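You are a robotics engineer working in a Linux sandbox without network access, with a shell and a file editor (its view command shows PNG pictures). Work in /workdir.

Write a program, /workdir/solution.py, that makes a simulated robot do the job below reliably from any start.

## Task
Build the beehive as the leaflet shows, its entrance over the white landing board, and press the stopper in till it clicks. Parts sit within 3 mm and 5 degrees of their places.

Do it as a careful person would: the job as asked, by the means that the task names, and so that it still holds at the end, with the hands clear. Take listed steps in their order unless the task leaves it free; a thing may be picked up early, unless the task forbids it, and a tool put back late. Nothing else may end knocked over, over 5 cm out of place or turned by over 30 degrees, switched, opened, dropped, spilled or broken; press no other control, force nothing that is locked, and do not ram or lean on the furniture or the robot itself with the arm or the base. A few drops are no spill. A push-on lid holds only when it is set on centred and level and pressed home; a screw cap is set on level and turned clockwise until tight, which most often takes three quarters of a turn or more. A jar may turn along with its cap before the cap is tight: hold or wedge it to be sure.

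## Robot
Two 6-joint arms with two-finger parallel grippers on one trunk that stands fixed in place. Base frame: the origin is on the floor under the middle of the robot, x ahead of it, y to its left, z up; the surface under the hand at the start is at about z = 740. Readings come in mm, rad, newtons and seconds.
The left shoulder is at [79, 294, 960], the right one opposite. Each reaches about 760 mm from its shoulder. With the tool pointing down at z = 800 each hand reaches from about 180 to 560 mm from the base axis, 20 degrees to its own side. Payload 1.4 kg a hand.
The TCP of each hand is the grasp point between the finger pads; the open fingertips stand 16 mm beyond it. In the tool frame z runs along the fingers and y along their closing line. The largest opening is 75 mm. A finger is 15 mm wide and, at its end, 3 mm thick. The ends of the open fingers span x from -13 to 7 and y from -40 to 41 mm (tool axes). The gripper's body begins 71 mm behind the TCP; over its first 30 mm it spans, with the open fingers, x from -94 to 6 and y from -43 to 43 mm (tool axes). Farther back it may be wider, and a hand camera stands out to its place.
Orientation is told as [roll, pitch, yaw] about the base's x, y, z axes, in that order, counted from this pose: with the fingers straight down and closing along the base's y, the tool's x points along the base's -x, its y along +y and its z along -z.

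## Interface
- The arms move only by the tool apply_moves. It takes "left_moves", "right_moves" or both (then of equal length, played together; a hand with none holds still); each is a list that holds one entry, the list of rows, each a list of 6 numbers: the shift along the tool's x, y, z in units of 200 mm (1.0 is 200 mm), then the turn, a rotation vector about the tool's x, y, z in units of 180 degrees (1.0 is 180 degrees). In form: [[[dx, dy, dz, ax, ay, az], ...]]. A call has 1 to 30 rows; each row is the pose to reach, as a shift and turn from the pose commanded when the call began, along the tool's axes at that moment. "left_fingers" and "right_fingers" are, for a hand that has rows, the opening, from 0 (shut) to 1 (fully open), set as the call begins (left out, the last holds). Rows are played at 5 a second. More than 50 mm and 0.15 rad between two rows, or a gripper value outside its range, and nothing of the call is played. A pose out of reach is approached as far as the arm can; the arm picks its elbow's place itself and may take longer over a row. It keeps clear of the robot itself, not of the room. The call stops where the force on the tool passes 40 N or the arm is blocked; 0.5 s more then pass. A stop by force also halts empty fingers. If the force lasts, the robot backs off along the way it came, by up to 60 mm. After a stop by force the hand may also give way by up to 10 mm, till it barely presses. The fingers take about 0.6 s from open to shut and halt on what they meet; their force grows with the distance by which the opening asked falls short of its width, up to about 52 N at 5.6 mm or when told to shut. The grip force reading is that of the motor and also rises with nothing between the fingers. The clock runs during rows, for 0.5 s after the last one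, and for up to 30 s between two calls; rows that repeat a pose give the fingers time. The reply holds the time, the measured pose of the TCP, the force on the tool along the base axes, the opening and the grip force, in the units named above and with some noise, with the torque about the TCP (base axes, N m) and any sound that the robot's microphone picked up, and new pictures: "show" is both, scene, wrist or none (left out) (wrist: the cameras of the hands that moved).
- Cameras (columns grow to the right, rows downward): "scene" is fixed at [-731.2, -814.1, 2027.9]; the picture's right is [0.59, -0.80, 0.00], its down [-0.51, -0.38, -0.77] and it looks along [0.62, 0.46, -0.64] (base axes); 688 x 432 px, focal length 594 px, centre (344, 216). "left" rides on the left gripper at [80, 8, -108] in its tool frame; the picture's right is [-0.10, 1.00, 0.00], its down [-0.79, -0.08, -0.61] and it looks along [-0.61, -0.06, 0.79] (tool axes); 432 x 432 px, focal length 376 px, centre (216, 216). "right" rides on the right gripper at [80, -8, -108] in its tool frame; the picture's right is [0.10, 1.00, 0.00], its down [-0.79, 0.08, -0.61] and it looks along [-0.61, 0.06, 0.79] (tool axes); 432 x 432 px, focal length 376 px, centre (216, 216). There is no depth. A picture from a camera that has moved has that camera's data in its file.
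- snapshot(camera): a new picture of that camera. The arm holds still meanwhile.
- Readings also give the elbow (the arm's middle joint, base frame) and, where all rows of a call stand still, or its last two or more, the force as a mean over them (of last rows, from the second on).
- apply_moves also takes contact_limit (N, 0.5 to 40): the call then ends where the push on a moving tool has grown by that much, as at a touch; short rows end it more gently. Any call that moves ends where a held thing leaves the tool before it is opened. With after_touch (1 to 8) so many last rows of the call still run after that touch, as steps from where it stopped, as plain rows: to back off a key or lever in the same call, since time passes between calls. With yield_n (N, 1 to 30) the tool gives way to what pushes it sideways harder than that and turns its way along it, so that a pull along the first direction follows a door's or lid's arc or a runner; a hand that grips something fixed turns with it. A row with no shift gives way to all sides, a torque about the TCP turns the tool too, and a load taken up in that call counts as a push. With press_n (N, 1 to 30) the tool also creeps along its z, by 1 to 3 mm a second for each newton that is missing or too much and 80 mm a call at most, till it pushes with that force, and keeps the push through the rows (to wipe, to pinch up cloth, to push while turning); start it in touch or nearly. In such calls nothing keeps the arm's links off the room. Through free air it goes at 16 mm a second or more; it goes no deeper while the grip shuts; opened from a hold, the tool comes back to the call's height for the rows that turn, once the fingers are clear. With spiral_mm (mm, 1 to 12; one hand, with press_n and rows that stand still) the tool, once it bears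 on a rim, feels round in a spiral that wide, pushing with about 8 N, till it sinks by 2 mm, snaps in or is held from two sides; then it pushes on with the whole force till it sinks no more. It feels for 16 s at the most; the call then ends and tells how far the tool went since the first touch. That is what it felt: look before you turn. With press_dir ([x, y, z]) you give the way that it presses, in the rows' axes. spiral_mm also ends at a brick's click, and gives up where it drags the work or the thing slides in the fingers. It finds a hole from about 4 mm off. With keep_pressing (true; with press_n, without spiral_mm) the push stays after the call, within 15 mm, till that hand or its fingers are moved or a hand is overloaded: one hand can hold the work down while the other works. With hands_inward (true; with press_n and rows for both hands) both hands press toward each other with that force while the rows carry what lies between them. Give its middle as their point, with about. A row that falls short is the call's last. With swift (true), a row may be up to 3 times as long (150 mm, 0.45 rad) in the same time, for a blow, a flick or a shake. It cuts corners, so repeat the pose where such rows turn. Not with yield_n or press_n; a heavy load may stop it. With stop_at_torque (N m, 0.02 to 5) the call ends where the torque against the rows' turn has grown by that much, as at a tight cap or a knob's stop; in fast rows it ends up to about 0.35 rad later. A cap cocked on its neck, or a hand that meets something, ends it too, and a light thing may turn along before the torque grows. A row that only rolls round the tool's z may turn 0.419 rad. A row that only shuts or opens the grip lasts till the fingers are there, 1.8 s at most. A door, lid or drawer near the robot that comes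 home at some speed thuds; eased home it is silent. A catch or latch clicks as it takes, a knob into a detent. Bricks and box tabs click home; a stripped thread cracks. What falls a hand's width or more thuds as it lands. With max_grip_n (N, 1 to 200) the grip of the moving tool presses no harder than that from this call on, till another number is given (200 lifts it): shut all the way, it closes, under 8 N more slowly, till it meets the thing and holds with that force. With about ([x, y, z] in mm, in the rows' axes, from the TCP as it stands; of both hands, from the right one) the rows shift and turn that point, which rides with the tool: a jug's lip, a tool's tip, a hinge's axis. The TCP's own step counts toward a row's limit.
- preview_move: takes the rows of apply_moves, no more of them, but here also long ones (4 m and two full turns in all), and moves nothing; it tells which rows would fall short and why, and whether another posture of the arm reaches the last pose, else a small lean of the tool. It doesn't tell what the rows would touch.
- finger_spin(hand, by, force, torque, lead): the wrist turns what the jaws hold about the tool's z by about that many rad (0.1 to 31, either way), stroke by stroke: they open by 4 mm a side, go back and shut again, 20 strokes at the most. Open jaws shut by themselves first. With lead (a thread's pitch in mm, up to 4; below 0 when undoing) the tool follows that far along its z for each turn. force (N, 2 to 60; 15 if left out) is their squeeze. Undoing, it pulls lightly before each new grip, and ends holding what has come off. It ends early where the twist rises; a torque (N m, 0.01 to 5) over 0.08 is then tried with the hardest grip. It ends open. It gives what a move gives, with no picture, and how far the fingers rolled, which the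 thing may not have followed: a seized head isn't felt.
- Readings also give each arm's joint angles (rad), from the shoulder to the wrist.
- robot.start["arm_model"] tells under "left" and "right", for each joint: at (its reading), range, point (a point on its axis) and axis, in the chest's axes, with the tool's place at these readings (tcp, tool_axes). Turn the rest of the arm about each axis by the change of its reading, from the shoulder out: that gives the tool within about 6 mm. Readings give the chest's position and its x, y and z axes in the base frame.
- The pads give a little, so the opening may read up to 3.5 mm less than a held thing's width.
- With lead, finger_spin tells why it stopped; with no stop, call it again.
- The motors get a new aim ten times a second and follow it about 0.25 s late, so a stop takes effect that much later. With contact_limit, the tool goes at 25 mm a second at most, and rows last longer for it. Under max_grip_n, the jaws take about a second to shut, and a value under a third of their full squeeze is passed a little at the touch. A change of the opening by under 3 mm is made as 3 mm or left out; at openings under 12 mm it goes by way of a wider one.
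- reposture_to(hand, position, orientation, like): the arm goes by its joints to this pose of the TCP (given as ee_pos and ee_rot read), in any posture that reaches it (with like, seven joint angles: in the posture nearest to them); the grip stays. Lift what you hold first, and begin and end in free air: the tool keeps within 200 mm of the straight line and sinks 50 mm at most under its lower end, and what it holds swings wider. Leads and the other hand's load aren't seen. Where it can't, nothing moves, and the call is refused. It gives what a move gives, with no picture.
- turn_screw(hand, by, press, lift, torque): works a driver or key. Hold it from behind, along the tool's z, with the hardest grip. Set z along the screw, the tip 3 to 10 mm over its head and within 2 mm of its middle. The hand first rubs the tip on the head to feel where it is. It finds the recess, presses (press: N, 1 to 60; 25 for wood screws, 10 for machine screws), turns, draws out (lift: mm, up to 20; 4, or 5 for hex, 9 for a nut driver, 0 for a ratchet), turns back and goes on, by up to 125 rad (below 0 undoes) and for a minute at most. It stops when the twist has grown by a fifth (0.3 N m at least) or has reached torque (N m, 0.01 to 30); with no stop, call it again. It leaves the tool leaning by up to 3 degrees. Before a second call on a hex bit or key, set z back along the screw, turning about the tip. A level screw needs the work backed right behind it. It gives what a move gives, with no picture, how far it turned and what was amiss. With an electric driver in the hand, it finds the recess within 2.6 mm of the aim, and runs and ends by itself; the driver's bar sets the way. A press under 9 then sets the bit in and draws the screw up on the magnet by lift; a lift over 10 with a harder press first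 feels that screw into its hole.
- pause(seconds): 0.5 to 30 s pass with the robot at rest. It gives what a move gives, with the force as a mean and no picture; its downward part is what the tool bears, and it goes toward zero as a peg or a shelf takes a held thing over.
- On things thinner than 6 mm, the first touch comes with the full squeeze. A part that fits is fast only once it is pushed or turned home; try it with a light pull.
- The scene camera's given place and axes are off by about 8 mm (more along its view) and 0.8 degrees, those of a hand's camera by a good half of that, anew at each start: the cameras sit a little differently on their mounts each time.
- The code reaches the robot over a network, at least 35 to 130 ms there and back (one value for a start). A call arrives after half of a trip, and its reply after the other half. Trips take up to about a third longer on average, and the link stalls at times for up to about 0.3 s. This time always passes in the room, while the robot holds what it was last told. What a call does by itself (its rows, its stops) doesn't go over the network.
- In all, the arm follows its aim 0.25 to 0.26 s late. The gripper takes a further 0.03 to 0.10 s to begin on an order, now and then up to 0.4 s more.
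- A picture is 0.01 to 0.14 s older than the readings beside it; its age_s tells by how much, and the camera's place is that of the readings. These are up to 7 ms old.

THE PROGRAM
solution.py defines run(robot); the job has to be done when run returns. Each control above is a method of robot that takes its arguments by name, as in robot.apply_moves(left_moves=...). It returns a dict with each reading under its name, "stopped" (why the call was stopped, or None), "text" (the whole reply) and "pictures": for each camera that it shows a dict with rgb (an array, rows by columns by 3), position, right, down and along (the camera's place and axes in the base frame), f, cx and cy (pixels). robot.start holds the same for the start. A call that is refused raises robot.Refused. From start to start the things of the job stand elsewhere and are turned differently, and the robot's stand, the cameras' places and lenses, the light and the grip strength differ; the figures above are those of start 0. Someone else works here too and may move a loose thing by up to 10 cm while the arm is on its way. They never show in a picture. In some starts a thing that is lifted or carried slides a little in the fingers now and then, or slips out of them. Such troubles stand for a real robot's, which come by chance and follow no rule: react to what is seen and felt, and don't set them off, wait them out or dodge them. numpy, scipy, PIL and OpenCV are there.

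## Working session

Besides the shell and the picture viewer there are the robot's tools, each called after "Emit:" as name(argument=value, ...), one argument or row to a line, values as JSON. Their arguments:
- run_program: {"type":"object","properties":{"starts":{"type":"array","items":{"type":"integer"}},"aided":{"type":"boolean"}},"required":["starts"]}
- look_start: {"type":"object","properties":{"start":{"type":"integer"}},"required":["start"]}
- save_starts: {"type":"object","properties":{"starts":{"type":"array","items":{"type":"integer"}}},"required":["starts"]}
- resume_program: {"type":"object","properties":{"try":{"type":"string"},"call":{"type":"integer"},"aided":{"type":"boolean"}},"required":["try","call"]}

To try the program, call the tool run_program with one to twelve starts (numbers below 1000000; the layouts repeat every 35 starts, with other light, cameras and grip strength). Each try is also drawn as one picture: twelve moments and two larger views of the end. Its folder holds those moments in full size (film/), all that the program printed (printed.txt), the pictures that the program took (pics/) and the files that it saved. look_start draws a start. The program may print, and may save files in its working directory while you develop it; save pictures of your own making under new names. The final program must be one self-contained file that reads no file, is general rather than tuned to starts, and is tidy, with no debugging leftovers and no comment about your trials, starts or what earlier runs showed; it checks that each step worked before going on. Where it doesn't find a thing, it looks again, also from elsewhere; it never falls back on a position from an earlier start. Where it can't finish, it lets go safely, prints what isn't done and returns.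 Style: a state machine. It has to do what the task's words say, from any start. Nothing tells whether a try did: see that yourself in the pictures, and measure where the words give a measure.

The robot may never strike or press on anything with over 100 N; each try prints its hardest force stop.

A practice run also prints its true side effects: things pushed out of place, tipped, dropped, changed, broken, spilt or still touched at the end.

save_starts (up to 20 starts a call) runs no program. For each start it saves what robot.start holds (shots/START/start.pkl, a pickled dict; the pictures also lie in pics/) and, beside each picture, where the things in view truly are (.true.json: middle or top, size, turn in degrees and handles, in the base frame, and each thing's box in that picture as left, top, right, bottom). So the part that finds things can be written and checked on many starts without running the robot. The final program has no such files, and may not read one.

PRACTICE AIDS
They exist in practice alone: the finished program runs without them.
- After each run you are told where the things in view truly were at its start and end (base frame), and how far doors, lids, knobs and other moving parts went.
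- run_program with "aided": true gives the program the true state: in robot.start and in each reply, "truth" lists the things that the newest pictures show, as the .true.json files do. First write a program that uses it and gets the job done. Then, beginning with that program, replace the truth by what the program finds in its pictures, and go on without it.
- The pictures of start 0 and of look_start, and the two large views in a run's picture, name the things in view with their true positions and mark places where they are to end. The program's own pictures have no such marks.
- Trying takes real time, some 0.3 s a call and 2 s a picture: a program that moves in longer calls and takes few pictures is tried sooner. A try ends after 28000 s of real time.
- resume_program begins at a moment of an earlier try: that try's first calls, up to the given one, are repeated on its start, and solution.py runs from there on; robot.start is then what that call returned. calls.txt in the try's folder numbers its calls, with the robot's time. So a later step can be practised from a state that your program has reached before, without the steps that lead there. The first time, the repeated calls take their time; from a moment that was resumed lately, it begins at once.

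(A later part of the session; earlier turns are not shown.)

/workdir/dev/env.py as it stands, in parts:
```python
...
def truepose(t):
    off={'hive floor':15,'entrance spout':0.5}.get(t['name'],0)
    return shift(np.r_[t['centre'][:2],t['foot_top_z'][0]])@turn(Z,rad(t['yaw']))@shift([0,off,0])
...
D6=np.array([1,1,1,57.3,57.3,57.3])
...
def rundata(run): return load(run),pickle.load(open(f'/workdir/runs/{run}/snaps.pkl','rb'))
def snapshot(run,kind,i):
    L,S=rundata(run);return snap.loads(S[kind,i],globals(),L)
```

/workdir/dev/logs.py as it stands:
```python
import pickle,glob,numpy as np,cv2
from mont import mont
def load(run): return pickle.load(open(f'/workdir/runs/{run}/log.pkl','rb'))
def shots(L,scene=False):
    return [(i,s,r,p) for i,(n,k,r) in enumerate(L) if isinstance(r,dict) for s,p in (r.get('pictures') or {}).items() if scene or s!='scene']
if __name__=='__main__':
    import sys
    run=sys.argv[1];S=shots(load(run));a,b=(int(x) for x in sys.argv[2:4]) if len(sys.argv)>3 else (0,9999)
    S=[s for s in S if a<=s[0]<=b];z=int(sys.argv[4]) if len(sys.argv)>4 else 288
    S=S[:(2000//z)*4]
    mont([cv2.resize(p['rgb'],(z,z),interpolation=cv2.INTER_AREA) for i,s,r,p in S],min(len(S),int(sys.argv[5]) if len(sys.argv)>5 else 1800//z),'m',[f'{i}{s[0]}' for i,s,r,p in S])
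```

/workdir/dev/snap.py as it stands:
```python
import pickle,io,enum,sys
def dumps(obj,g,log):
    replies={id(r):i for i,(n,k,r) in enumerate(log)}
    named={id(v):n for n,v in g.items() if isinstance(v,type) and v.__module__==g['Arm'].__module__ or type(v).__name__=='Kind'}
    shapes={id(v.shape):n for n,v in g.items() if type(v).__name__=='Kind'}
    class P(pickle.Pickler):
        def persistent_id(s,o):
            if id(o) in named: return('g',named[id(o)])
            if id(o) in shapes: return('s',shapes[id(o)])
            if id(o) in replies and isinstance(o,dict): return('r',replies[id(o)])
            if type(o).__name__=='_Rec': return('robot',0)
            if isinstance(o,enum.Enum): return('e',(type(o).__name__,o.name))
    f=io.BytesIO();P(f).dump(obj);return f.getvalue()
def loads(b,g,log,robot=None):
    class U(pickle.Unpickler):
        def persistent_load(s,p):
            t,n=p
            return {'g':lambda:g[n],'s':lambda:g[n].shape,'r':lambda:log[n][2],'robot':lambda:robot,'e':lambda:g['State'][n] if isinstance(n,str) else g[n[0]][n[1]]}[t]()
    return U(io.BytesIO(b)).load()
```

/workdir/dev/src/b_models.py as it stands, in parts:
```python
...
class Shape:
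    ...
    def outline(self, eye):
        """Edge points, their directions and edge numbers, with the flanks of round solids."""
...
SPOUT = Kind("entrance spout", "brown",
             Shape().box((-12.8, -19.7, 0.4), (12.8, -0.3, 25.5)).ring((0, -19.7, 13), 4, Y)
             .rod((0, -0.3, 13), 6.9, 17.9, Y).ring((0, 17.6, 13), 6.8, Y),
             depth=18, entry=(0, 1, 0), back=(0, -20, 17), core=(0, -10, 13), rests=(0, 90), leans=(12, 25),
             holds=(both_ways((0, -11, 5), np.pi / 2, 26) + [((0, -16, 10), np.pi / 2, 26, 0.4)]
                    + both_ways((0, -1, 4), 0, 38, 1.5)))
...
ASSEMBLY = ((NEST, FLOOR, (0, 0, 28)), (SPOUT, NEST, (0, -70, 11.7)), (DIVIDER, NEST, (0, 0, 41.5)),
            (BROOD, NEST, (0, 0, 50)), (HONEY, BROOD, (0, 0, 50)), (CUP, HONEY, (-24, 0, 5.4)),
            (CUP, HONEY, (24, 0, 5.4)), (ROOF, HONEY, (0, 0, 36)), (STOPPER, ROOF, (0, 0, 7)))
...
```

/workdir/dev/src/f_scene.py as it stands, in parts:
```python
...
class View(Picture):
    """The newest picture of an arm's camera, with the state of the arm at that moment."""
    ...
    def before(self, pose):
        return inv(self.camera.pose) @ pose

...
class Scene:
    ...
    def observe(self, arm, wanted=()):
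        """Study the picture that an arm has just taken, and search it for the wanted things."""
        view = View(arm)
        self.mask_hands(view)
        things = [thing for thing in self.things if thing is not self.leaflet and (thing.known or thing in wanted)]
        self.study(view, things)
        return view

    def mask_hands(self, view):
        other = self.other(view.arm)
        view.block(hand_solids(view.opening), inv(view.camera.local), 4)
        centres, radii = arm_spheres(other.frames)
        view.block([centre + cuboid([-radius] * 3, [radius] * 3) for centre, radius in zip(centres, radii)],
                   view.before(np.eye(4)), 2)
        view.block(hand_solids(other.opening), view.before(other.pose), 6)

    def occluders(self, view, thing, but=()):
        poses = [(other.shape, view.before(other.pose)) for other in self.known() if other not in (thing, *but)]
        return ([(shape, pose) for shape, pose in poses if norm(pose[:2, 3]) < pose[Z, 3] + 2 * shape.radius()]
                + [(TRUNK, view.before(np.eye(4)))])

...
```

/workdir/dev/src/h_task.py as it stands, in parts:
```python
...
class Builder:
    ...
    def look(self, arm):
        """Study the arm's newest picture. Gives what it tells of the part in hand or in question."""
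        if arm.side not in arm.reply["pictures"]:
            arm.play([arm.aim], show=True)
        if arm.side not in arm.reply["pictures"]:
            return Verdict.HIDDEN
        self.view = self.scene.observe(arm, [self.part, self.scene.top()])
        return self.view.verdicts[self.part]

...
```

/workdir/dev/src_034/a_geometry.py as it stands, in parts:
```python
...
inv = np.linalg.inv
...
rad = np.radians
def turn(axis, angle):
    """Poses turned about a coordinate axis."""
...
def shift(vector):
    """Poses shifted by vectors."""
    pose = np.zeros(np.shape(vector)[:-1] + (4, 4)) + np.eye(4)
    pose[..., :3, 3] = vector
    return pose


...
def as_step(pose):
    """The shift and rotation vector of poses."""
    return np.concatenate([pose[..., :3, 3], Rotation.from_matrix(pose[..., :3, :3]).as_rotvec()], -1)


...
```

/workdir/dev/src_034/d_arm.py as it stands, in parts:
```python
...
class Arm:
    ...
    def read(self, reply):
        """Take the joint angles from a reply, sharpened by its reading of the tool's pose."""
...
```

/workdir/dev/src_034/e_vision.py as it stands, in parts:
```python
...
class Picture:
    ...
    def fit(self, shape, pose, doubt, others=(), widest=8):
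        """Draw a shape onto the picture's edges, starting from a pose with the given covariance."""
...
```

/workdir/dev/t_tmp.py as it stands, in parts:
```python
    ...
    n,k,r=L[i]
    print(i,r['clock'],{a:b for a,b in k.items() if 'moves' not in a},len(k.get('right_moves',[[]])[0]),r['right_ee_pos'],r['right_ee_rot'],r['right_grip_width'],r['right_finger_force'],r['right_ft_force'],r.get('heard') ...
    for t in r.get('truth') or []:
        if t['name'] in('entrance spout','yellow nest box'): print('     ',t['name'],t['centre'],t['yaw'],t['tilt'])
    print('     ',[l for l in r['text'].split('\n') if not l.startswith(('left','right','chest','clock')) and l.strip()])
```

```bash
cd /workdir/dev; cat > t_spout.py <<'E'
from env import *
import re
for d in sorted(sum([glob.glob('/workdir/runs/%s*/log.pkl'%a) for a in sys.argv[1:]],[])):
    run=d.split('/')[-2]; out=open(d.replace('log.pkl','out.txt')).read()
    L=pickle.load(open(d,'rb')); seq=[]; nest=None
    for i,(n,k,r) in enumerate(L):
        if not isinstance(r,dict): continue
        T={t['name']:t for t in r.get('truth') or []}
        nest=T.get('yellow nest box',nest); fl=T.get('hive floor')
        if 'entrance spout' in T and 'yellow nest box' in T and r['pictures']:
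            s=T['entrance spout']; rel=turn(Z,-rad(nest['yaw']))[:3,:3]@(np.array(s['centre'])-nest['centre'])
            if 66<-rel[1]<82 and abs(rel[0])<4 and abs(rel[2]+6)<4 and r['left_finger_force']+r['right_finger_force']>=0:
                e=(round(-rel[1]-71),s['tilt'])
                if not seq or seq[-1][1]!=e: seq.append((i,e))
    blk=out.split('entrance spout is in')[0].split('nest box is in')[-1]
    print(run,'press',blk.count('PRESS'),' '.join('%d:%d/%d'%(i,*e) for i,e in seq))
E
python3 t_spout.py 02[5-9] 03[0-7] 2>&1 | cut -c1-170
```

```text
025_start21 press 0 63:-1/0 66:0/3 96:0/4
026_start21 press 0 63:-1/0 66:0/3 96:0/4
027_start21 press 0 63:-1/0 66:0/3 96:0/4
028_start21 press 0 63:-1/0 66:0/3 96:0/4
029_start21 press 0 63:-1/0 66:0/3 96:0/4
030_start21 press 1 63:-1/0 66:0/3 96:0/4 259:0/5
031_start21 press 0 63:-1/0 66:0/3 96:0/4
032_start10 press 2 54:-1/1 57:1/3 68:0/4 86:0/5 175:0/6 195:1/6
032_start16 press 2 68:1/1 71:2/3 84:1/5 106:0/6 209:0/7
032_start19 press 2 75:3/5 78:3/4 88:0/4 102:1/4 156:1/5
032_start26 press 0 66:-1/0 69:0/3
032_start56 press 2 53:-1/1 56:0/3 67:0/4 130:0/5 252:0/6
032_start61 press 1 87:-1/0 90:0/3
032_start7 press 2 53:2/1 56:3/4 67:0/3 141:0/4 204:1/4
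032_start8 press 1 94:0/2 97:1/3 139:0/3 156:1/3
033_start26 press 1 66:-1/0 69:0/3
035_start44 press 1 69:-1/0 72:0/3 108:0/4
035_start45 press 1 73:-1/1 76:1/4 81:0/4 87:0/3
035_start46 press 2 88:0/90 91:0/91 100:-1/89 161:0/89 189:0/88
035_start47 press 2 58:0/0 61:1/3 66:0/4 259:0/5
035_start48 press 0 
035_start49 press 1 93:1/89 96:0/89 109:0/87 176:0/86 208:1/86
035_start50 press 1 61:0/179 64:0/177
035_start52 press 1 69:0/1 72:1/4 82:1/7 132:1/8 156:1/9
036_start44 press 0 76:0/178 79:1/177 112:0/177
036_start48 press 0 82:-1/0 85:0/3 185:1/3
036_start49 press 0 83:0/1 86:0/3 117:1/3 134:0/3 153:1/3 220:1/4
036_start50 press 0 60:0/179 63:1/177
036_start52 press 0 81:0/1 84:1/3 227:1/4
036_start53 press 0 80:0/1 83:1/4 131:0/4 221:0/5
036_start55 press 0 88:-1/1 91:1/3 369:1/4
036_start57 press 0 61:0/1 64:1/3
037_start58 press 1 63:0/1 66:1/3 76:0/3 234:1/3
037_start59 press 0 82:0/0 85:0/3
037_start60 press 0 78:-1/1 81:8/16
037_start62 press 1 76:0/1 79:0/3 88:0/4 245:0/5
037_start63 press 0 82:0/1 85:0/3 158:1/3 190:0/3 301:1/3
037_start64 press 0 84:-1/0 87:0/3 136:1/3
037_start65 press 0 81:-1/0 84:0/3 115:1/4
037_start66 press 1 76:-1/1 79:0/3
```

```bash
cd /workdir/dev; cat > t_tmp.py <<'E'
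from env import *
for run in sys.argv[1:]:
    L=load(run); last=None
    for i,(n,k,r) in enumerate(L):
        if not isinstance(r,dict): continue
        for t in r.get('truth') or []:
            if t['name']=='entrance spout' and 785<t['centre'][2]<795:
                e={a:b for a,b in t.items() if a not in('name','box','boxes','seen_in')}
                if e!=last: print(run,i,r['clock'],e)
                last=e
E
python3 t_tmp.py 032_start16 032_start56 037_start62 | cut -c1-260;  sed -n '/nest box is in/,/spout is in/p' ../runs/035_start52/out.txt | tail -22 | cut -c1-170; grep -n "" ../runs/032_start16/out.txt | sed -n 40,75p | cut -c1-170
```

```text
032_start16 42 109.2 {'centre': [295.0, -4.0, 790.0], 'size': [26.0, 39.0, 26.0], 'yaw': -168.0, 'tilt': 1, 'foot_top_z': [776.0, 803.0]}
032_start16 43 114.7 {'centre': [326.0, 322.0, 793.0], 'size': [26.0, 39.0, 26.0], 'yaw': -89.0, 'tilt': 1, 'foot_top_z': [780.0, 806.0]}
032_start16 56 143.6 {'centre': [329.0, 323.0, 788.0], 'size': [26.0, 39.0, 26.0], 'yaw': -89.0, 'tilt': 0, 'foot_top_z': [775.0, 802.0]}
032_start16 60 152.6 {'centre': [262.0, 120.0, 794.0], 'size': [26.0, 39.0, 26.0], 'yaw': -90.0, 'tilt': 1, 'foot_top_z': [780.0, 807.0]}
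032_start16 61 155.0 {'centre': [262.0, 120.0, 792.0], 'size': [26.0, 39.0, 26.0], 'yaw': -90.0, 'tilt': 1, 'foot_top_z': [779.0, 806.0]}
032_start16 62 158.4 {'centre': [268.0, 119.0, 793.0], 'size': [26.0, 39.0, 26.0], 'yaw': -90.0, 'tilt': 0, 'foot_top_z': [780.0, 806.0]}
032_start16 65 163.7 {'centre': [262.0, 120.0, 793.0], 'size': [26.0, 39.0, 26.0], 'yaw': -90.0, 'tilt': 1, 'foot_top_z': [780.0, 807.0]}
032_start16 66 166.1 {'centre': [263.0, 120.0, 793.0], 'size': [26.0, 39.0, 26.0], 'yaw': -90.0, 'tilt': 1, 'foot_top_z': [780.0, 806.0]}
032_start16 67 169.5 {'centre': [272.0, 120.0, 793.0], 'size': [26.0, 39.0, 26.0], 'yaw': -90.0, 'tilt': 1, 'foot_top_z': [779.0, 806.0]}
032_start16 68 172.7 {'centre': [283.0, 120.0, 792.0], 'size': [26.0, 39.0, 26.0], 'yaw': -90.0, 'tilt': 1, 'foot_top_z': [779.0, 805.0]}
032_start16 69 174.2 {'centre': [283.0, 121.0, 792.0], 'size': [26.0, 39.0, 26.0], 'yaw': -90.0, 'tilt': 0, 'foot_top_z': [779.0, 805.0]}
032_start16 70 176.0 {'centre': [283.0, 121.0, 791.0], 'size': [26.0, 39.0, 26.0], 'yaw': -90.0, 'tilt': 4, 'foot_top_z': [777.0, 806.0]}
032_start16 71 177.6 {'centre': [283.0, 121.0, 791.0], 'size': [26.0, 39.0, 26.0], 'yaw': -90.0, 'tilt': 3, 'foot_top_z': [777.0, 806.0]}
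032_start16 81 201.3 {'centre': [285.0, 120.0, 792.0], 'size': [26.0, 39.0, 26.0], 'yaw': -90.0, 'tilt': 1, 'foot_top_z': [778.0, 805.0]}
032_start16 82 203.5 {'centre': [285.0, 120.0, 792.0], 'size': [26.0, 39.0, 26.0], 'yaw': -90.0, 'tilt': 2, 'foot_top_z': [778.0, 805.0]}
032_start16 83 204.7 {'centre': [284.0, 120.0, 791.0], 'size': [26.0, 39.0, 26.0], 'yaw': -90.0, 'tilt': 5, 'foot_top_z': [776.0, 806.0]}
032_start16 105 263.4 {'centre': [284.0, 120.0, 791.0], 'size': [26.0, 39.0, 26.0], 'yaw': -90.0, 'tilt': 5, 'foot_top_z': [776.0, 807.0]}
032_start16 106 265.8 {'centre': [284.0, 120.0, 791.0], 'size': [26.0, 39.0, 26.0], 'yaw': -90.0, 'tilt': 6, 'foot_top_z': [776.0, 807.0]}
032_start16 207 507.1 {'centre': [284.0, 120.0, 791.0], 'size': [26.0, 39.0, 26.0], 'yaw': -90.0, 'tilt': 7, 'foot_top_z': [776.0, 807.0]}
032_start16 208 508.8 {'centre': [284.0, 120.0, 791.0], 'size': [26.0, 39.0, 26.0], 'yaw': -89.0, 'tilt': 7, 'foot_top_z': [776.0, 807.0]}
032_start56 46 109.0 {'centre': [468.0, -371.0, 787.0], 'size': [26.0, 39.0, 26.0], 'yaw': 172.0, 'tilt': 0, 'foot_top_z': [774.0, 800.0]}
032_start56 48 116.6 {'centre': [383.0, 113.0, 794.0], 'size': [26.0, 39.0, 26.0], 'yaw': -91.0, 'tilt': 1, 'foot_top_z': [780.0, 807.0]}
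032_start56 49 119.0 {'centre': [383.0, 112.0, 790.0], 'size': [26.0, 39.0, 26.0], 'yaw': -91.0, 'tilt': 1, 'foot_top_z': [777.0, 804.0]}
032_start56 51 124.0 {'centre': [385.0, 114.0, 794.0], 'size': [26.0, 39.0, 26.0], 'yaw': -91.0, 'tilt': 1, 'foot_top_z': [780.0, 807.0]}
032_start56 52 127.5 {'centre': [395.0, 114.0, 793.0], 'size': [26.0, 39.0, 26.0], 'yaw': -91.0, 'tilt': 2, 'foot_top_z': [779.0, 806.0]}
032_start56 53 130.5 {'centre': [407.0, 114.0, 793.0], 'size': [26.0, 39.0, 26.0], 'yaw': -91.0, 'tilt': 1, 'foot_top_z': [779.0, 806.0]}
032_start56 54 132.1 {'centre': [406.0, 114.0, 792.0], 'size': [26.0, 39.0, 26.0], 'yaw': -91.0, 'tilt': 1, 'foot_top_z': [779.0, 806.0]}
032_start56 55 134.7 {'centre': [406.0, 114.0, 791.0], 'size': [26.0, 39.0, 26.0], 'yaw': -91.0, 'tilt': 3, 'foot_top_z': [777.0, 806.0]}
032_start56 64 156.0 {'centre': [407.0, 113.0, 792.0], 'size': [26.0, 39.0, 26.0], 'yaw': -91.0, 'tilt': 2, 'foot_top_z': [778.0, 805.0]}
032_start56 66 159.3 {'centre': [406.0, 113.0, 791.0], 'size': [26.0, 39.0, 26.0], 'yaw': -91.0, 'tilt': 4, 'foot_top_z': [777.0, 806.0]}
032_start56 86 209.8 {'centre': [406.0, 114.0, 791.0], 'size': [26.0, 39.0, 26.0], 'yaw': -91.0, 'tilt': 4, 'foot_top_z': [777.0, 806.0]}
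032_start56 92 224.7 {'centre': [406.0, 113.0, 791.0], 'size': [26.0, 39.0, 26.0], 'yaw': -91.0, 'tilt': 4, 'foot_top_z': [777.0, 806.0]}
032_start56 128 308.1 {'centre': [406.0, 113.0, 791.0], 'size': [26.0, 39.0, 26.0], 'yaw': -91.0, 'tilt': 5, 'foot_top_z': [777.0, 806.0]}
032_start56 148 352.9 {'centre': [406.0, 113.0, 791.0], 'size': [26.0, 39.0, 26.0], 'yaw': -90.0, 'tilt': 5, 'foot_top_z': [777.0, 806.0]}
032_start56 163 392.5 {'centre': [406.0, 113.0, 791.0], 'size': [26.0, 39.0, 26.0], 'yaw': -90.0, 'tilt': 5, 'foot_top_z': [776.0, 806.0]}
032_start56 249 630.2 {'centre': [406.0, 113.0, 791.0], 'size': [26.0, 39.0, 26.0], 'yaw': -90.0, 'tilt': 5, 'foot_top_z': [776.0, 807.0]}
032_start56 250 631.7 {'centre': [406.0, 113.0, 791.0], 'size': [26.0, 39.0, 26.0], 'yaw': -90.0, 'tilt': 6, 'foot_top_z': [776.0, 807.0]}
037_start62 55 167.4 {'centre': [476.0, -430.0, 788.0], 'size': [26.0, 39.0, 26.0], 'yaw': 108.0, 'tilt': 0, 'foot_top_z': [775.0, 801.0]}
037_start62 56 171.8 {'centre': [227.0, -178.0, 791.0], 'size': [26.0, 39.0, 26.0], 'yaw': -180.0, 'tilt': 1, 'foot_top_z': [778.0, 805.0]}
037_start62 71 204.2 {'centre': [228.0, -179.0, 788.0], 'size': [26.0, 39.0, 26.0], 'yaw': -180.0, 'tilt': 0, 'foot_top_z': [775.0, 801.0]}
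037_start62 73 210.9 {'centre': [356.0, 144.0, 794.0], 'size': [26.0, 39.0, 26.0], 'yaw': -108.0, 'tilt': 1, 'foot_top_z': [781.0, 807.0]}
037_start62 74 213.2 {'centre': [356.0, 145.0, 793.0], 'size': [26.0, 39.0, 26.0], 'yaw': -108.0, 'tilt': 0, 'foot_top_z': [779.0, 806.0]}
037_start62 75 216.8 {'centre': [365.0, 140.0, 794.0], 'size': [26.0, 39.0, 26.0], 'yaw': -108.0, 'tilt': 2, 'foot_top_z': [780.0, 807.0]}
037_start62 76 220.0 {'centre': [376.0, 136.0, 792.0], 'size': [26.0, 39.0, 26.0], 'yaw': -108.0, 'tilt': 1, 'foot_top_z': [779.0, 806.0]}
037_start62 77 221.5 {'centre': [375.0, 137.0, 792.0], 'size': [26.0, 39.0, 26.0], 'yaw': -108.0, 'tilt': 1, 'foot_top_z': [779.0, 806.0]}
037_start62 78 223.3 {'centre': [375.0, 137.0, 791.0], 'size': [26.0, 39.0, 26.0], 'yaw': -108.0, 'tilt': 3, 'foot_top_z': [777.0, 806.0]}
037_start62 85 237.7 {'centre': [376.0, 136.0, 792.0], 'size': [26.0, 39.0, 26.0], 'yaw': -107.0, 'tilt': 2, 'foot_top_z': [778.0, 805.0]}
037_start62 86 239.8 {'centre': [376.0, 136.0, 792.0], 'size': [26.0, 39.0, 26.0], 'yaw': -108.0, 'tilt': 2, 'foot_top_z': [778.0, 805.0]}
037_start62 87 241.0 {'centre': [376.0, 137.0, 791.0], 'size': [26.0, 39.0, 26.0], 'yaw': -108.0, 'tilt': 4, 'foot_top_z': [777.0, 806.0]}
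037_start62 107 290.6 {'centre': [375.0, 137.0, 791.0], 'size': [26.0, 39.0, 26.0], 'yaw': -107.0, 'tilt': 4, 'foot_top_z': [777.0, 806.0]}
037_start62 245 635.4 {'centre': [375.0, 137.0, 791.0], 'size': [26.0, 39.0, 26.0], 'yaw': -107.0, 'tilt': 5, 'foot_top_z': [777.0, 806.0]}
40:  plan cost 15.1 left tilt 18 hold 2 to seat
41:APPROACH #49 t=126 entrance spout
42:  seen SEEN [ 0.  -0.4 -0.  -0.  -0.   0.2]
43:  seen SEEN [ 0.  -0.4 -0.  -0.  -0.   0.2]
44:GRASP #54 t=140 
45:  off grip SEEN [-1.   0.1 -0.5 -0.2 -0.1  0.1]
46:  in hand SEEN 25.3 [-0.2 -0.   0.3  0.1 -0.1  0. ]
47:CARRY #56 t=144 
48:  carried True [0. 0. 0.] SEEN ['S', 'S'] [-0.  -0.3  0.  -0.  -0.   0.1]
49:  allows margin 0.65 room -0.1
50:ALIGN #57 t=147 
51:  align 4 S S [  0.2 -21.6   0.8  -0.5  -0.1   0.1] +- [0.2 0.6 0.4] | true [ -0.  -21.    5.3] yaw 0 tilt 0
52:  allows margin 0.64 room -0.7
53:INSERT #61 t=155 
54:  mouth [  0.6 -16.1   0.1  -0.1  -0.1  -0.1] | true [  1.  -16.    0.3] yaw 0 tilt 0
55:ALIGN #62 t=158 
56:  align 4 S S [  1.6 -22.7   0.2  -0.4  -0.3   0. ] +- [0.2 0.6 0.4] | true [  2.  -22.    4.3] yaw 0 tilt 1
57:  allows margin 0.64 room -0.9
58:INSERT #66 t=166 
59:  mouth [  0.1 -11.4   0.3   0.5  -0.2   0.2] | true [ -0.  -13.    0.3] yaw 0 tilt 1
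60:  home [-0.5 -1.5 -0.5 -0.8  0.3 -0.4] | true [-0.  -1.  -0.7] yaw 0 tilt 1
61:RELEASE #68 t=173 
62:CHECK #71 t=178 
63:  check ['S'] [-1.2 -3.  -1.2  0.3  0.9  0.2] | true [-1.  -2.  -1.7] yaw 0 tilt 3
64:PRESS #71 t=178 
65:  pusher right tilt 0
66:  press 4.5 [ 0.8 -5.9 -3.8  1.1 -0.1  0.2] [-0.9, 7.1, 2.5]
67:CHECK #84 t=206 
68:  check ['S'] [-0.8 -1.5 -1.9  1.1  0.8  0.5] | true [-0.  -1.  -1.7] yaw 0 tilt 5
69:CHOOSE #84 t=206 
70:  plan cost 4.7 left tilt 28 hold 0 to seat
71:APPROACH #84 t=206 brood divider
72:  seen SEEN [-0.1 -0.3  0.   0.   0.   0. ]
73:  seen SEEN [ 0.  -0.3  0.   0.   0.   0. ]
74:GRASP #92 t=229 
75:  off grip SEEN [-0.9  1.2  0.6 -0.1 -0.1  0.2]
```

```bash
cd /workdir/dev; ls ../runs/032_start16 ../runs/034_start100; cat > t_tmp.py <<'E'
from env import *
import env
for run in sys.argv[1:]:
    L,S=rundata(run)
    for k,i in sorted(S,key=lambda k:k[1]):
        if k!='look': continue
        T={t['name']:t for t in L[i][2].get('truth') or []}
        if 'entrance spout' not in T: continue
        b,arm,a=snapshot(run,'look',i)
        sp=[t for t in b.scene.things if t.kind is SPOUT][0]
        if not isinstance(sp.parent,Thing): continue
        v=View(arm); b.scene.observe(arm,*a); b.scene.mask_hands(v)
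        nest=b.scene.things[1]; goal=nest.pose@shift(ASSEMBLY[1][2])
        pose=v.before(sp.pose); others=b.scene.occluders(v,sp)
        if len(v.outline(sp.shape,pose,others)[0])<40 or pose[2,3]>300: continue
        s=v.fit(sp.shape,pose,np.diag(np.square([2,2,2,.03,.12,.03])),others,3)
        print(run,i,L[i][2]['clock'],'dist %.0f q %.2f n %d'%(pose[2,3],s.quality,s.count),as_step(inv(v.before(goal))@s.pose)*D6,'true tilt',T['entrance spout']['tilt'])
E
python3 t_tmp.py 032_start16 032_start56 032_start10 037_start63 036_start53| cut -c1-160
```

```text
../runs/032_start16:
calls.txt
film
film.png
log.pkl
out.txt
pics
printed.txt
snaps.pkl
solution.py

../runs/034_start100:
calls.txt
film
film.png
pics
printed.txt
solution.py
032_start16 71 177.6 dist 200 q 0.87 n 76 [-1.36 -3.2  -0.74  0.71  1.25  0.51] true tilt 3
032_start16 74 187.0 dist 180 q 0.82 n 52 [-1.12 -2.46 -3.23  1.54 -0.19  0.14] true tilt 3
032_start16 76 190.9 dist 157 q 0.86 n 59 [-1.1  -2.44 -3.24  1.67 -0.68  0.62] true tilt 3
032_start16 84 206.3 dist 197 q 0.90 n 60 [-1.1  -1.22 -3.11  1.87  2.73  0.62] true tilt 5
032_start56 56 136.4 dist 185 q 0.79 n 76 [ 0.31 -1.87 -1.64  0.19 -2.18 -0.04] true tilt 3
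032_start56 59 146.8 dist 191 q 0.92 n 76 [-0.04 -0.17 -2.05  4.26  0.76  0.13] true tilt 3
032_start56 61 150.6 dist 163 q 0.94 n 76 [-0.19 -0.18 -1.63  4.42  0.16  0.16] true tilt 3
032_start56 67 160.8 dist 205 q 0.90 n 76 [ 0.05  0.03 -2.18  3.94  2.29 -0.64] true tilt 4
032_start56 118 283.2 dist 221 q 0.74 n 65 [-0.02  0.65 -3.33  3.44  3.34  0.85] true tilt 4
032_start10 57 144.7 dist 195 q 0.88 n 76 [ 0.71 -2.95 -1.14 -1.17 -1.1  -0.05] true tilt 3
032_start10 58 148.4 dist 188 q 0.93 n 76 [ 0.26 -1.19 -1.38  3.57 -0.29  0.3 ] true tilt 3
032_start10 60 152.3 dist 161 q 0.89 n 76 [ 1.08 -1.41  0.17  3.14 -0.04 -0.31] true tilt 3
032_start10 68 167.7 dist 202 q 0.94 n 76 [ 1.06 -0.33 -0.73  3.47 -2.69  0.45] true tilt 4
037_start63 85 232.0 dist 184 q 0.80 n 76 [-1.04 -0.46 -1.26  2.35  2.48  0.7 ] true tilt 3
036_start53 83 209.9 dist 189 q 0.84 n 65 [-0.67 -1.97 -0.73 -0.34 -1.26  1.62] true tilt 4
036_start53 104 269.8 dist 217 q 0.70 n 68 [-0.01  0.2  -3.04  2.8  -1.18  1.95] true tilt 4
036_start53 283 717.7 dist 263 q 0.52 n 69 [ 0.46 -0.88 -1.42  2.44 -3.1   3.94] true tilt 5
036_start53 287 725.7 dist 272 q 0.80 n 76 [ 0.44  0.37 -1.42  2.51 -3.95 -0.76] true tilt 5
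036_start53 297 763.0 dist 292 q 0.78 n 63 [-0.38  0.23 -0.91  2.73 -3.09 -1.07] true tilt 5
036_start53 301 770.8 dist 291 q 0.77 n 76 [ 0.04 -0.58 -1.06  2.04 -0.14 -0.57] true tilt 5
```

```bash
cd /workdir; cat dev/src/e_vision.py dev/src/c_belief.py
```

```text
# ---------------------------------------------------------------- vision

# Colours against the table's: middle and spread of the logarithms of red / green,
# green / blue and brightness.
COLOURS = {
    "yellow": ((0.08, 0.65, 0.1), (0.2, 0.3, 0.9)),
    "green": ((-0.62, 0.17, -0.5), (0.28, 0.25, 1.2)),
    "blue": ((-0.55, -0.72, -0.4), (0.3, 0.3, 1.2)),
    "red": ((0.87, -0.13, -0.3), (0.28, 0.22, 1.0)),
    "orange": ((0.4, 0.66, -0.4), (0.22, 0.34, 0.9)),
    "brown": ((0.3, 0.05, -0.7), (0.15, 0.2, 0.8)),
    "dark": ((0.15, -0.08, -1.1), (0.13, 0.19, 0.8)),
    "pale": ((0.11, 0.14, -0.1), (0.095, 0.11, 0.55)),
    "white": ((-0.18, -0.32, 0.2), (0.16, 0.17, 0.45)),
}


def log_colour(rgb):
    red, green, blue = np.moveaxis(np.log(rgb + 8.0), -1, 0)
    return np.stack([red - green, green - blue, np.maximum(np.maximum(red, green), blue)], -1)


def contrast(change):
    """The size of relative changes in red, green and blue; those of hue count double."""
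    grey = change.mean(-1, keepdims=True)
    return np.sqrt(grey[..., 0] ** 2 + 4 * ((change - grey) ** 2).sum(-1))


def as_grain(along):
    """The grain that edges of these directions leave in a picture."""
    return np.c_[along[:, Y] ** 2 - along[:, X] ** 2, -2 * along[:, X] * along[:, Y]]


@dataclass
class Sighting:
    """A shape fitted to a picture: its pose before the camera, and the fit's normal equations."""
    pose: np.ndarray
    quality: float = 0.0
    count: int = 0
    info: np.ndarray = None
    pull: np.ndarray = None


class Picture:
    """A hand camera's picture, and the fitting of shapes to it. Poses are in the camera's frame."""

    def __init__(self, shot):
        self.rgb = cv2.GaussianBlur(shot["rgb"].astype(np.float32), (0, 0), 0.7)
        self.focal, self.centre = shot["f"], np.array([shot["cx"], shot["cy"]]) - 0.5
        self.size = np.array(self.rgb.shape[1::-1])
        self.blocked = np.zeros(self.rgb.shape[:2], bool)
        self.tint = log_colour(cv2.GaussianBlur(self.rgb, (0, 0), 0.8))

    def grain(self):
        """The direction of the edge at each pixel, as the cosine and sine of twice its angle."""
        dx, dy = (cv2.Sobel(np.log(self.rgb + 12), -1, k, 1 - k) / 4 for k in (1, 0))
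        field = np.stack([contrast(dx) ** 2 - contrast(dy) ** 2,
                          (contrast(dx + dy) ** 2 - contrast(dx - dy) ** 2) / 2], -1)
        field /= norm(field, axis=-1, keepdims=True) + 0.1 ** 2
        return cv2.GaussianBlur(field * ~self.blocked[..., None], (0, 0), 1.5)

    def paint(self, colour, table):
        """How well each pixel agrees with a colour, from 0 to 1."""
        middle, spread = COLOURS[colour]
        tint = self.tint - table
        if colour == "pale":
            bare = np.float32((norm(tint[..., :2], axis=-1) < 0.15) & ~self.blocked)[..., None]
            near = cv2.blur(np.dstack([tint * bare, bare]), (121, 121))
            tint = cv2.GaussianBlur(np.float32(tint - near[..., :3] / (near[..., 3:] + 0.1)), (0, 0), 2)
        return np.float32(np.exp(-0.7 * (((tint - middle) / spread) ** 2).sum(-1) ** 2))

    def stands_out(self, spot, pose):
        """Evidence, for or against, that the first of three points differs from the other two."""
        pixels = self.project(carry(pose, spot))
        centre, *beside = np.log(self.sample(self.rgb, pixels[None])[0] + 12)
        size = abs(np.linalg.det(pixels[1:] - pixels[0])) / 2
        return np.clip(contrast(centre - beside).min() - 0.27, -0.2, 0.2) * 5 * np.clip(size / 120 - 0.2, 0, 1)

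    def project(self, points):
        return points[..., :2] / np.maximum(points[..., 2:], 1) * self.focal + self.centre

    def rays(self, pixels):
        return np.concatenate([(pixels - self.centre) / self.focal, np.ones(pixels.shape[:-1] + (1,))], -1)

    def sample(self, image, pixels):
        return cv2.remap(image, pixels.astype(np.float32), None, cv2.INTER_LINEAR, borderMode=cv2.BORDER_REPLICATE)

    def silhouette(self, solids, pose, corner=(0, 0), size=None):
        """How much of each pixel convex solids cover."""
        cover = np.zeros(tuple(self.size if size is None else size)[::-1], np.uint8)
        for solid in solids:
            points = carry(pose, solid)
            if points[:, Z].min() > 5:
                pixels = np.clip(self.project(points) - corner, -4000, 4000)
                cv2.fillConvexPoly(cover, cv2.convexHull(np.int32(pixels * 16)), 255, cv2.LINE_8, 4)
        return cover.astype(np.float32) / 255

    def block(self, solids, pose, border):
        disc = cv2.getStructuringElement(cv2.MORPH_ELLIPSE, (2 * border + 1,) * 2)
        self.blocked |= cv2.dilate(self.silhouette(solids, pose), disc) > 0

    def shows(self, points, others):
        """Which points lie in the picture with nothing known in front of them."""
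        pixels = self.project(points)
        shown = (points[:, Z] > 15) & (pixels > 3).all(1) & (pixels < self.size - 4).all(1)
        shown[shown] = ~self.blocked[tuple(np.int32(pixels[shown] + 0.5).T[::-1])]
        for shape, pose in others:
            if shown.any():
                back = inv(pose)
                shown[shown] = ~shape.hides(back[:3, 3], carry(back, points[shown]), -0.4)
        return shown

    def outline(self, shape, pose, others=None):
        """A shape's edge points that face the camera; with others, only those in plain view."""
        eye = inv(pose)[:3, 3]
        points, tangents, edges = shape.outline(eye)
        keep = ~shape.hides(eye, points, 0.25)
        if others is not None:
            keep[keep] = self.shows(carry(pose, points[keep]), others)
        points, pixels = points[keep], self.project(carry(pose, points[keep]))
        along = unit(self.project(carry(pose, points + 0.1 * tangents[keep])) - pixels)
        return points, pixels, along, edges[keep]

    def find_edges(self, pixels, along, blur):
        """For each expected edge point, the likeliest edge across from it and how strong that is."""
        across = along[:, ::-1] * [-1, 1]
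        offsets = np.arange(-np.ceil(2.5 * blur) - 1.5, np.ceil(2.5 * blur) + 1.6, 0.5)
        scan = pixels[:, None] + offsets[:, None] * across[:, None]
        profile = np.mean([self.sample(self.rgb, scan + k * along[:, None]) for k in (-1.5, 0, 1.5)], axis=0) + 12
        rise, level, offsets = profile[:, 4:] - profile[:, :-4], (profile[:, 4:] + profile[:, :-4]) / 2, offsets[2:-2]
        strength = contrast(rise / level)
        inner, rows = strength[:, 1:-1], np.arange(len(pixels))
        merit = ((inner >= strength[:, :-2]) & (inner > strength[:, 2:])) * inner / (inner + 0.15)
        merit *= np.exp(-0.5 * (offsets[1:-1] / blur) ** 2)
        best = merit.argmax(1) + 1
        weight = np.clip((strength[rows, best] - 0.03) / 0.15, 0, 1) * (merit.max(1) > 0)
        hue = rise[rows, best] / level[rows, best]
        slope = (rise * ((4 * hue - 11 / 3 * hue.mean(1, keepdims=True)) / level[rows, best])[:, None]).sum(2)
        for _ in range(2):
            best = np.clip(best + np.argmax([slope[rows, best + k] for k in (-1, 0, 1)], 0) - 1, 1, len(offsets) - 2)
        a, b, c = (slope[rows, best + k] for k in (-1, 0, 1))
        offset = offsets[best] + 0.5 * np.clip(0.5 * (a - c) / np.minimum(a - 2 * b + c, -1e-9), -1, 1)
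        return pixels + offset[:, None] * across, across, weight

    def slopes(self, pose, points, across):
        """How points move across the picture as their pose changes."""
        seen = carry(pose, points)
        slope = np.c_[across, -(across * seen[:, :2]).sum(1) / seen[:, Z]] * self.focal / seen[:, Z:] @ pose[:3, :3]
        return np.c_[slope, np.cross(points, slope)]

    def fit(self, shape, pose, doubt, others=(), widest=8):
        """Draw a shape onto the picture's edges, starting from a pose with the given covariance."""
        start, prior = inv(pose), inv(doubt)
        for blur in [b for b in (8, 6, 4, 3, 2, 1.5, 1.2) if b <= widest]:
            points, pixels, along, edges = self.outline(shape, pose, others)
            if len(points) < 10:
                return Sighting(pose)
            found, across, strength = self.find_edges(pixels, along, blur)
            for _ in range(3):
                miss = ((found - self.project(carry(pose, points))) * across).sum(1)
                slope, noise = self.slopes(pose, points, across), max(blur / 2, 0.7)
                weight = strength / (1 + (miss / noise) ** 2) ** 2
                bias = 0.2 ** 2 + (0.25 * self.focal / carry(pose, points)[:, Z]) ** 2
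                weight /= 0.5 * noise ** 2 + bias * np.bincount(edges, weight)[edges]
                info, pull = slope.T @ (weight[:, None] * slope), slope.T @ (weight * miss)
                step = np.linalg.solve(info + prior, pull - prior @ as_step(start @ pose))
                pose = pose @ as_pose(step)
        quality = (strength * np.exp(-0.5 * miss ** 2 / (0.5 + 1.5 * bias))).mean()
        return Sighting(pose, quality, len(points), info, pull - info @ step)

    def match(self, shape, pose, reach, paint=None):
        """The shift in the picture that best lays a shape on like edges and on its paint."""
        _, pixels, along, _ = self.outline(shape, pose)
        inside = (pixels > -reach).all(1) & (pixels < self.size + reach).all(1)
        if inside.sum() < 10:
            return np.zeros(2), -1.0
        pixels, along = np.int32(np.round(pixels[inside])), along[inside]
        corner, size = pixels.min(0), np.ptp(pixels, axis=0) + 1
        stencil = np.zeros((size[1], size[0], 3), np.float32)
        stencil[tuple((pixels - corner).T[::-1])] = np.c_[as_grain(along), np.zeros(len(along))] / len(along)
        layers = np.dstack([self.grain, np.zeros_like(self.blocked) if paint is None else 2 * paint - 1])
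        layers = np.float32(layers * ~self.blocked[..., None])
        if paint is not None:
            cover = self.silhouette(shape.hulls, pose, corner, size)
            stencil[..., 2] = 0.5 * cover / (cover.sum() + 1)
        window = cv2.warpAffine(layers, np.c_[np.eye(2), reach - corner], tuple(map(int, size + 2 * reach)))
        _, score, _, best = cv2.minMaxLoc(cv2.matchTemplate(window, stencil, cv2.TM_CCORR))
        return np.array(best) - reach, score

    def rank(self, shape, pose, trials):
        """How well a shape lies on like edges in each of many poses near a given one."""
        points, _, along, _ = self.outline(shape, pose)
        grain = cv2.remap(self.grain, np.float32(self.project(carry(trials, points))), None, cv2.INTER_LINEAR)
        return (grain * as_grain(along)).sum((1, 2))

    def shifted(self, pose, point, doubt, change):
        """The likeliest pose in which a point lies so many pixels aside and, if given, so much deeper."""
        def seen(step):
            place = carry(pose @ as_pose(step), point[None])[0]
            return np.r_[self.project(place), place[Z]][:len(change)]

        step = np.zeros(6)
        wanted = seen(step) + change
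        for _ in range(2):
            slope = np.array([seen(step + 1e-4 * axis) - seen(step) for axis in np.eye(6)]).T / 1e-4
            step = doubt @ slope.T @ np.linalg.solve(slope @ doubt @ slope.T + 0.1 * np.eye(len(change)),
                                                     wanted - seen(step) + slope @ step)
        return pose @ as_pose(step)


def find_fingertips(pictures, count):
    """The tips of the dark fingers, from pictures with the same opening and differing backgrounds."""
    light = np.max([picture.rgb.max(2) for picture in pictures], axis=0)
    _, labels = cv2.connectedComponents(cv2.morphologyEx(np.uint8(light < 105), cv2.MORPH_OPEN, np.ones((3, 3))))
    hand = np.isin(labels, labels[-120:]) & (labels > 0)
    hand[-1] = True
    tips = []
    for columns in np.array_split(np.arange(hand.shape[1]), count):
        rows, at = np.nonzero(hand[:, columns])
        top = rows < rows.min() + 5
        tips.append([columns[at[top]].mean(), rows.min() - 0.5])
    return np.array(tips)


# ---------------------------------------------------------------- estimation

WORLD = None


class Belief:
    """A Kalman filter over bodies that hang on one another and on the arms."""

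    def __init__(self):
        self.cov = np.zeros((0, 0))
        self.members = []

    def enrol(self, member, spread):
        first = len(self.cov)
        self.cov = block_diag(self.cov, np.diag(np.square(spread)))
        self.members.append(member)
        return slice(first, len(self.cov))

    def relative(self, frame, body):
        """How errors of the state show in a body's pose as seen from another."""
        twists = np.zeros((6, len(self.cov)))
        for member, sign in ((body, 1), (frame, -1)):
            while member is not None:
                twists[:, member.slot] += sign * member.twists()
                member = member.parent
        return adjoint(inv(body.pose)) @ twists

    def doubt(self, frame, body):
        slope = self.relative(frame, body)
        return slope @ self.cov @ slope.T

    def absorb(self, frame, body, seen, info, pull):
        """Take in a body's pose as seen from a frame, with the normal equations of its fit."""
        total = np.zeros(len(self.cov))
        for _ in range(3):
            slope = self.relative(frame, body)
            gap = as_step(inv(body.pose) @ (seen if frame is WORLD else frame.pose @ seen))
            gain = self.cov @ slope.T @ inv(np.eye(6) + info @ slope @ self.cov @ slope.T)
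            step = gain @ (info @ (gap + slope @ total) + pull) - total
            for member in self.members:
                member.nudge(step[member.slot])
            total += step
        self.cov -= gain @ info @ slope @ self.cov
        self.cov = (self.cov + self.cov.T) / 2

    def rehang(self, body, parent):
        """Let a body ride on another parent, keeping what is known of it."""
        change = np.eye(len(self.cov))
        change[body.slot] = self.relative(parent, body)
        self.cov = change @ self.cov @ change.T
        body.local = body.pose if parent is None else inv(parent.pose) @ body.pose
        body.parent = parent

    def reframe(self, body, offset):
        """Move a body's frame by an exact offset."""
        change = np.eye(len(self.cov))
        change[body.slot, body.slot] = adjoint(inv(offset))
        self.cov = change @ self.cov @ change.T
        body.local = body.local @ offset

    def loosen(self, body, spread, frame=None):
        """Add doubt to a body's pose: of steps of a frame fixed to it, or else along the base's axes."""
        slope = adjoint(inv(body.pose) @ (shift(body.pose[:3, 3]) if frame is None else frame))
        self.cov[body.slot, body.slot] += slope @ np.diag(np.square(spread)) @ slope.T

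    def restart(self, body, pose, spread):
        """Forget what was known of a body and put it at a pose."""
        self.cov[body.slot] = self.cov[:, body.slot] = 0
        body.parent, body.local = WORLD, pose
        self.loosen(body, spread)

    def fade(self, states, kept, spread):
        """Let some states partly forget their value."""
        self.cov[states] *= kept
        self.cov[:, states] *= kept
        self.cov[states, states] += (1 - kept ** 2) * np.diag(np.square(spread))


class Body:
    """A rigid thing whose pose is estimated relative to a parent."""

    def __init__(self, belief, parent, local, spread):
        self.parent, self.local = parent, local
        self.slot = belief.enrol(self, spread)

    @property
    def pose(self):
        return self.local if self.parent is None else self.parent.pose @ self.local

    def twists(self):
        return adjoint(self.pose)

    def nudge(self, step):
        self.local = self.local @ as_pose(step)
```

```bash
cd /workdir/runs; for d in 02[1-9]_start* 03[0-7]_start*; do [ -f $d/out.txt ] || continue; python3 - $d <<'E'
import sys,re
t=open(sys.argv[1]+'/out.txt').read().split('\n'); on=False; rows=[]; plan=room=''
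for l in t:
    if 'plan cost' in l: plan=l.split('cost')[1]
    if l.startswith('APPROACH'): on='spout' in l
    if on and 'allows' in l: room=l.split('room')[1]
    if on and l.startswith('  home'): rows.append('%s room%s | home %s true %s'%(plan,room,re.findall(r'\[.*?\]',l)[0].split()[1:3],l.split('true')[-1]))
    if on and l.startswith('  check') and rows: rows[-1]+=' || chk %s %s'%(' '.join(re.findall(r'\[(.*?)\]',l)[1].split()[1::3]),l.split('true')[-1].replace('yaw 0 ','')); on=False
for r in rows: print(sys.argv[1][:3],sys.argv[1][9:],re.sub(' +',' ',r).replace(' to seat','').replace('yaw 0 ',''))
E
done | cut -c1-200 | awk '!s[$2 $3 $4]++'
```

```text
021 21  5.1 right tilt 28 hold 2 room 3.9 | home ['0.5', '-1.4'] true [ 0.2 1. -0.7] tilt 0 || chk -1.9 -1.6 [ 0.2 -0. -1.7] tilt 3
021 25  5.0 right tilt 22 hold 2 room -4.4 | home ['1.1', '-1.4'] true [ 1. -1. 0.3] yaw 1 tilt 1 || chk -2.5 -1.8 [-0.3 -1. -1.7] tilt 3
021 27  4.8 left tilt 28 hold 2 room 1.8 | home ['-0.5', '-0.4'] true [ 1. -0.2 -0.7] tilt 0 || chk -1.5 0.7 [ 0.4 -1.4 -1.7] tilt 3
021 28  6.7 left tilt 28 hold 2 room 0.7 | home ['0.8', '-0.1'] true [ 0. 1. -0.7] tilt 1 || chk -0.6 -0.3 [ 0. -1. -1.7] tilt 4
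021 29  5.0 right tilt 28 hold 2 room 4.0 | home ['-1.2', '-0.8'] true [-0.1 0.7 -0.7] yaw -1 tilt 1 || chk -1.7 -1.4 [ 0.8 -0.3 -1.7] tilt 3
021 30  4.8 left tilt 28 hold 2 room 2.3 | home ['-0.2', '-0.3'] true [-0.1 1.1 -0.7] tilt 0 || chk -1.2 1. [ 0.1 0.1 -1.7] tilt 3
021 31  4.8 left tilt 28 hold 2 room 2.4 | home ['-0.2', '-0.3'] true [ 0.4 0.7 -0.7] tilt 0 || chk -1.1 0.7 [ 0.5 -0.3 -1.7] tilt 3
021 32  4.3 left tilt -8 hold 1 room 2.3 | home ['0.4', '-0.9'] true [-0. -0.2 0.3] tilt 1 || chk -1.1 0. [ 0. -1.2 -1.7] tilt 3
021 33  5.0 right tilt 22 hold 2 room -2.3 | home ['0.4', '-0.6'] true [-0.3 -0.1 -0.7] yaw -1 tilt 1 || chk -1.9 -0.4 [-0.2 -1.1 -1.7] tilt 3
021 34  3.3 left tilt 0 hold 1 room 0.0 | home ['0.', '-0.1'] true [ 0.3 0.9 -0.7] tilt 1 || chk -0.4 0.4 [-0.7 -0.1 -1.7] tilt 3
021 7  15.2 right tilt 18 hold 2 room 0.6 | home ['-2.7', '0.'] true [-0.7 -2. -0.7] tilt 1 || chk -3.7 -0.9 [ 0.3 -2.2 -1.7] tilt 4
032 10  6.3 right tilt 22 hold 2 room 2.3 | home ['0.8', '-0.7'] true [ 0.1 0.8 -0.7] tilt 1 || chk -2.5 -0.9 [-0. -1.2 -1.7] tilt 3
032 16  15.1 left tilt 18 hold 2 room -0.9 | home ['-1.5', '-0.5'] true [-0. -1. -0.7] tilt 1 || chk -3. 0.9 [-1. -2. -1.7] tilt 3
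032 19  5.1 left tilt 0 hold 1 room -0.1 | home ['-3.7', '1.'] true [-0.3 -2.7 0.3] tilt 5 || chk -3.4 0.9 [-0.3 -2.7 -1.7] tilt 4
032 26  3.6 left tilt 0 hold 1 room 1.4 | home ['0.6', '0.'] true [1.4 1. 0.3] tilt 0 || chk -0.4 -0.6 [ 0.6 -0.2 -1.7] tilt 3
032 56  5.1 right tilt 28 hold 2 room 4.1 | home ['-1.2', '-0.4'] true [-0.8 1. 0.3] tilt 1 || chk -1.8 -1.6 [-0.8 -0. -1.7] tilt 3
032 61  3.6 left tilt 0 hold 1 room 0.5 | home ['0.7', '-0.4'] true [ 0.4 0.8 -0.7] tilt 0 || chk -0.9 -0.2 [ 0.6 -0.2 -1.7] tilt 3
032 8  4.4 left tilt -8 hold 1 room 1.2 | home ['-0.1', '0.9'] true [ 0.8 -0. -0.7] tilt 2 || chk -0.4 0.1 [ 0.7 -1. -1.7] tilt 3
035 44  6.1 left tilt 42 hold 0 room -2.2 | home ['-2.4', '-0.5'] true [ 0.3 0.9 -0.7] tilt 0 || chk -2.6 0.6 [ 0.3 -0.1 -1.7] tilt 3
035 45  6.3 right tilt 22 hold 2 room 0.9 | home ['-0.7', '-0.1'] true [-0.9 0.9 -0.7] tilt 1 || chk -2. -0.3 [-0. -1.2 -1.7] tilt 4
035 46  15.1 left tilt 18 hold 2 room -0.1 | home ['0.1', '-0.1'] true [-0.5 -1.5 -0.7] yaw -86 tilt 90 || chk -1.5 1.8 [-0.4 -1.7 -1.7] yaw -74 tilt 91
035 47  5.1 left tilt 22 hold 2 room -0.7 | home ['0.6', '-1.'] true [ 0.3 -0. 0.3] yaw 1 tilt 0 || chk -1.6 1.7 [ 0.5 -1. -1.7] tilt 3
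035 49  4.9 right tilt 28 hold 2 room 2.5 | home ['0.7', '-0.9'] true [-0. -1.3 -0.7] yaw -74 tilt 89 || chk -2.2 1. [ 2.4 -0.4 -1.7] yaw -74 tilt 89
035 50  5.1 right tilt 22 hold 2 room -0.0 | home ['0.5', '-0.8'] true [ 0.5 -2.1 -0.7] tilt 179 || chk -1.7 -1.5 [ 0.5 -2.1 -1.7] tilt 177
035 52  4.3 right tilt 0 hold 1 room 0.2 | home ['0.6', '-1.5'] true [ 0.8 0.4 -0.7] yaw 1 tilt 1 || chk -1.9 0.1 [ 1. -0.6 -1.7] tilt 4
036 44  5.0 right tilt 28 hold 2 room 1.9 | home ['0.8', '-0.7'] true [ 0.3 -2.1 -0.7] tilt 178 || chk -1.5 -1.1 [ 0.2 -3.1 -1.7] tilt 177
036 48  3.4 left tilt 0 hold 1 room -0.2 | home ['-0.5', '-1.2'] true [-1.4 1. -0.7] yaw -1 tilt 0 || chk -0.9 -0.2 [-1.5 0. -1.7] tilt 3
036 52  4.0 right tilt -8 hold 1 room 1.1 | home ['0.3', '-1.3'] true [0.8 0.4 0.3] tilt 1 || chk -1.3 0.1 [ 1. -0.6 -1.7] tilt 3
036 53  4.8 left tilt 28 hold 2 room 2.8 | home ['-0.', '-0.8'] true [ 0.2 -0. -0.7] tilt 1 || chk -1.4 -0.9 [-0.7 -1. -1.7] tilt 4
036 55  5.4 left tilt 0 hold 1 room 1.2 | home ['0.8', '-0.5'] true [0.1 0.8 0.3] tilt 1 || chk -0.6 -0.6 [-0. -1.2 -1.7] tilt 3
036 57  5.1 left tilt 22 hold 2 room 0.7 | home ['0.1', '-0.6'] true [ 1.2 0. -0.7] tilt 1 || chk -1. -1.2 [ 0.3 -1. -1.7] tilt 3
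037 58  15.3 right tilt 18 hold 2 room -1.2 | home ['0.1', '-1.4'] true [-0. -0.2 -0.7] tilt 1 || chk -2.4 -0.2 [ 0. -1.2 -1.7] tilt 3
037 59  4.3 left tilt 0 hold 1 room 1.4 | home ['0.4', '-0.9'] true [1. 0. 0.3] tilt 0 || chk -0.9 -0.4 [ 1. 0. -1.7] tilt 3
037 60  5.0 right tilt 22 hold 2 room -3.5 | home ['-0.9', '-0.2'] true [ 0. 1. -0.7] tilt 1 || chk -0.8 -0.3 [ 0.9 -8. -2.7] yaw 3 tilt 16
037 62  4.8 left tilt 28 hold 2 room 2.7 | home ['0.5', '-1.4'] true [ 1. -0.2 -0.7] tilt 1 || chk -2.7 0.9 [ 0.1 -0.5 -1.7] tilt 3
037 63  4.9 left tilt 28 hold 2 room 1.7 | home ['0.2', '-0.9'] true [ 0. 0. -0.7] tilt 1 || chk -0.5 1.5 [ 0. 0. -1.7] tilt 3
037 64  5.0 right tilt 28 hold 2 room 3.5 | home ['0.5', '2.1'] true [-0.1 0.7 -0.7] tilt 0 || chk 0.2 -0.2 [-0.2 -0.3 -1.7] tilt 3
037 65  4.8 left tilt 28 hold 2 room 1.6 | home ['0.3', '-0.6'] true [-0.1 1.1 -0.7] yaw 1 tilt 0 || chk -1.5 0.4 [ 0.1 0.1 -1.7] yaw 1 tilt 3
037 66  4.8 left tilt 28 hold 2 room 1.8 | home ['0.', '-0.3'] true [-0.6 0.5 0.3] tilt 1 || chk -1.6 1.7 [-0.5 -0.4 -1.7] tilt 3
```

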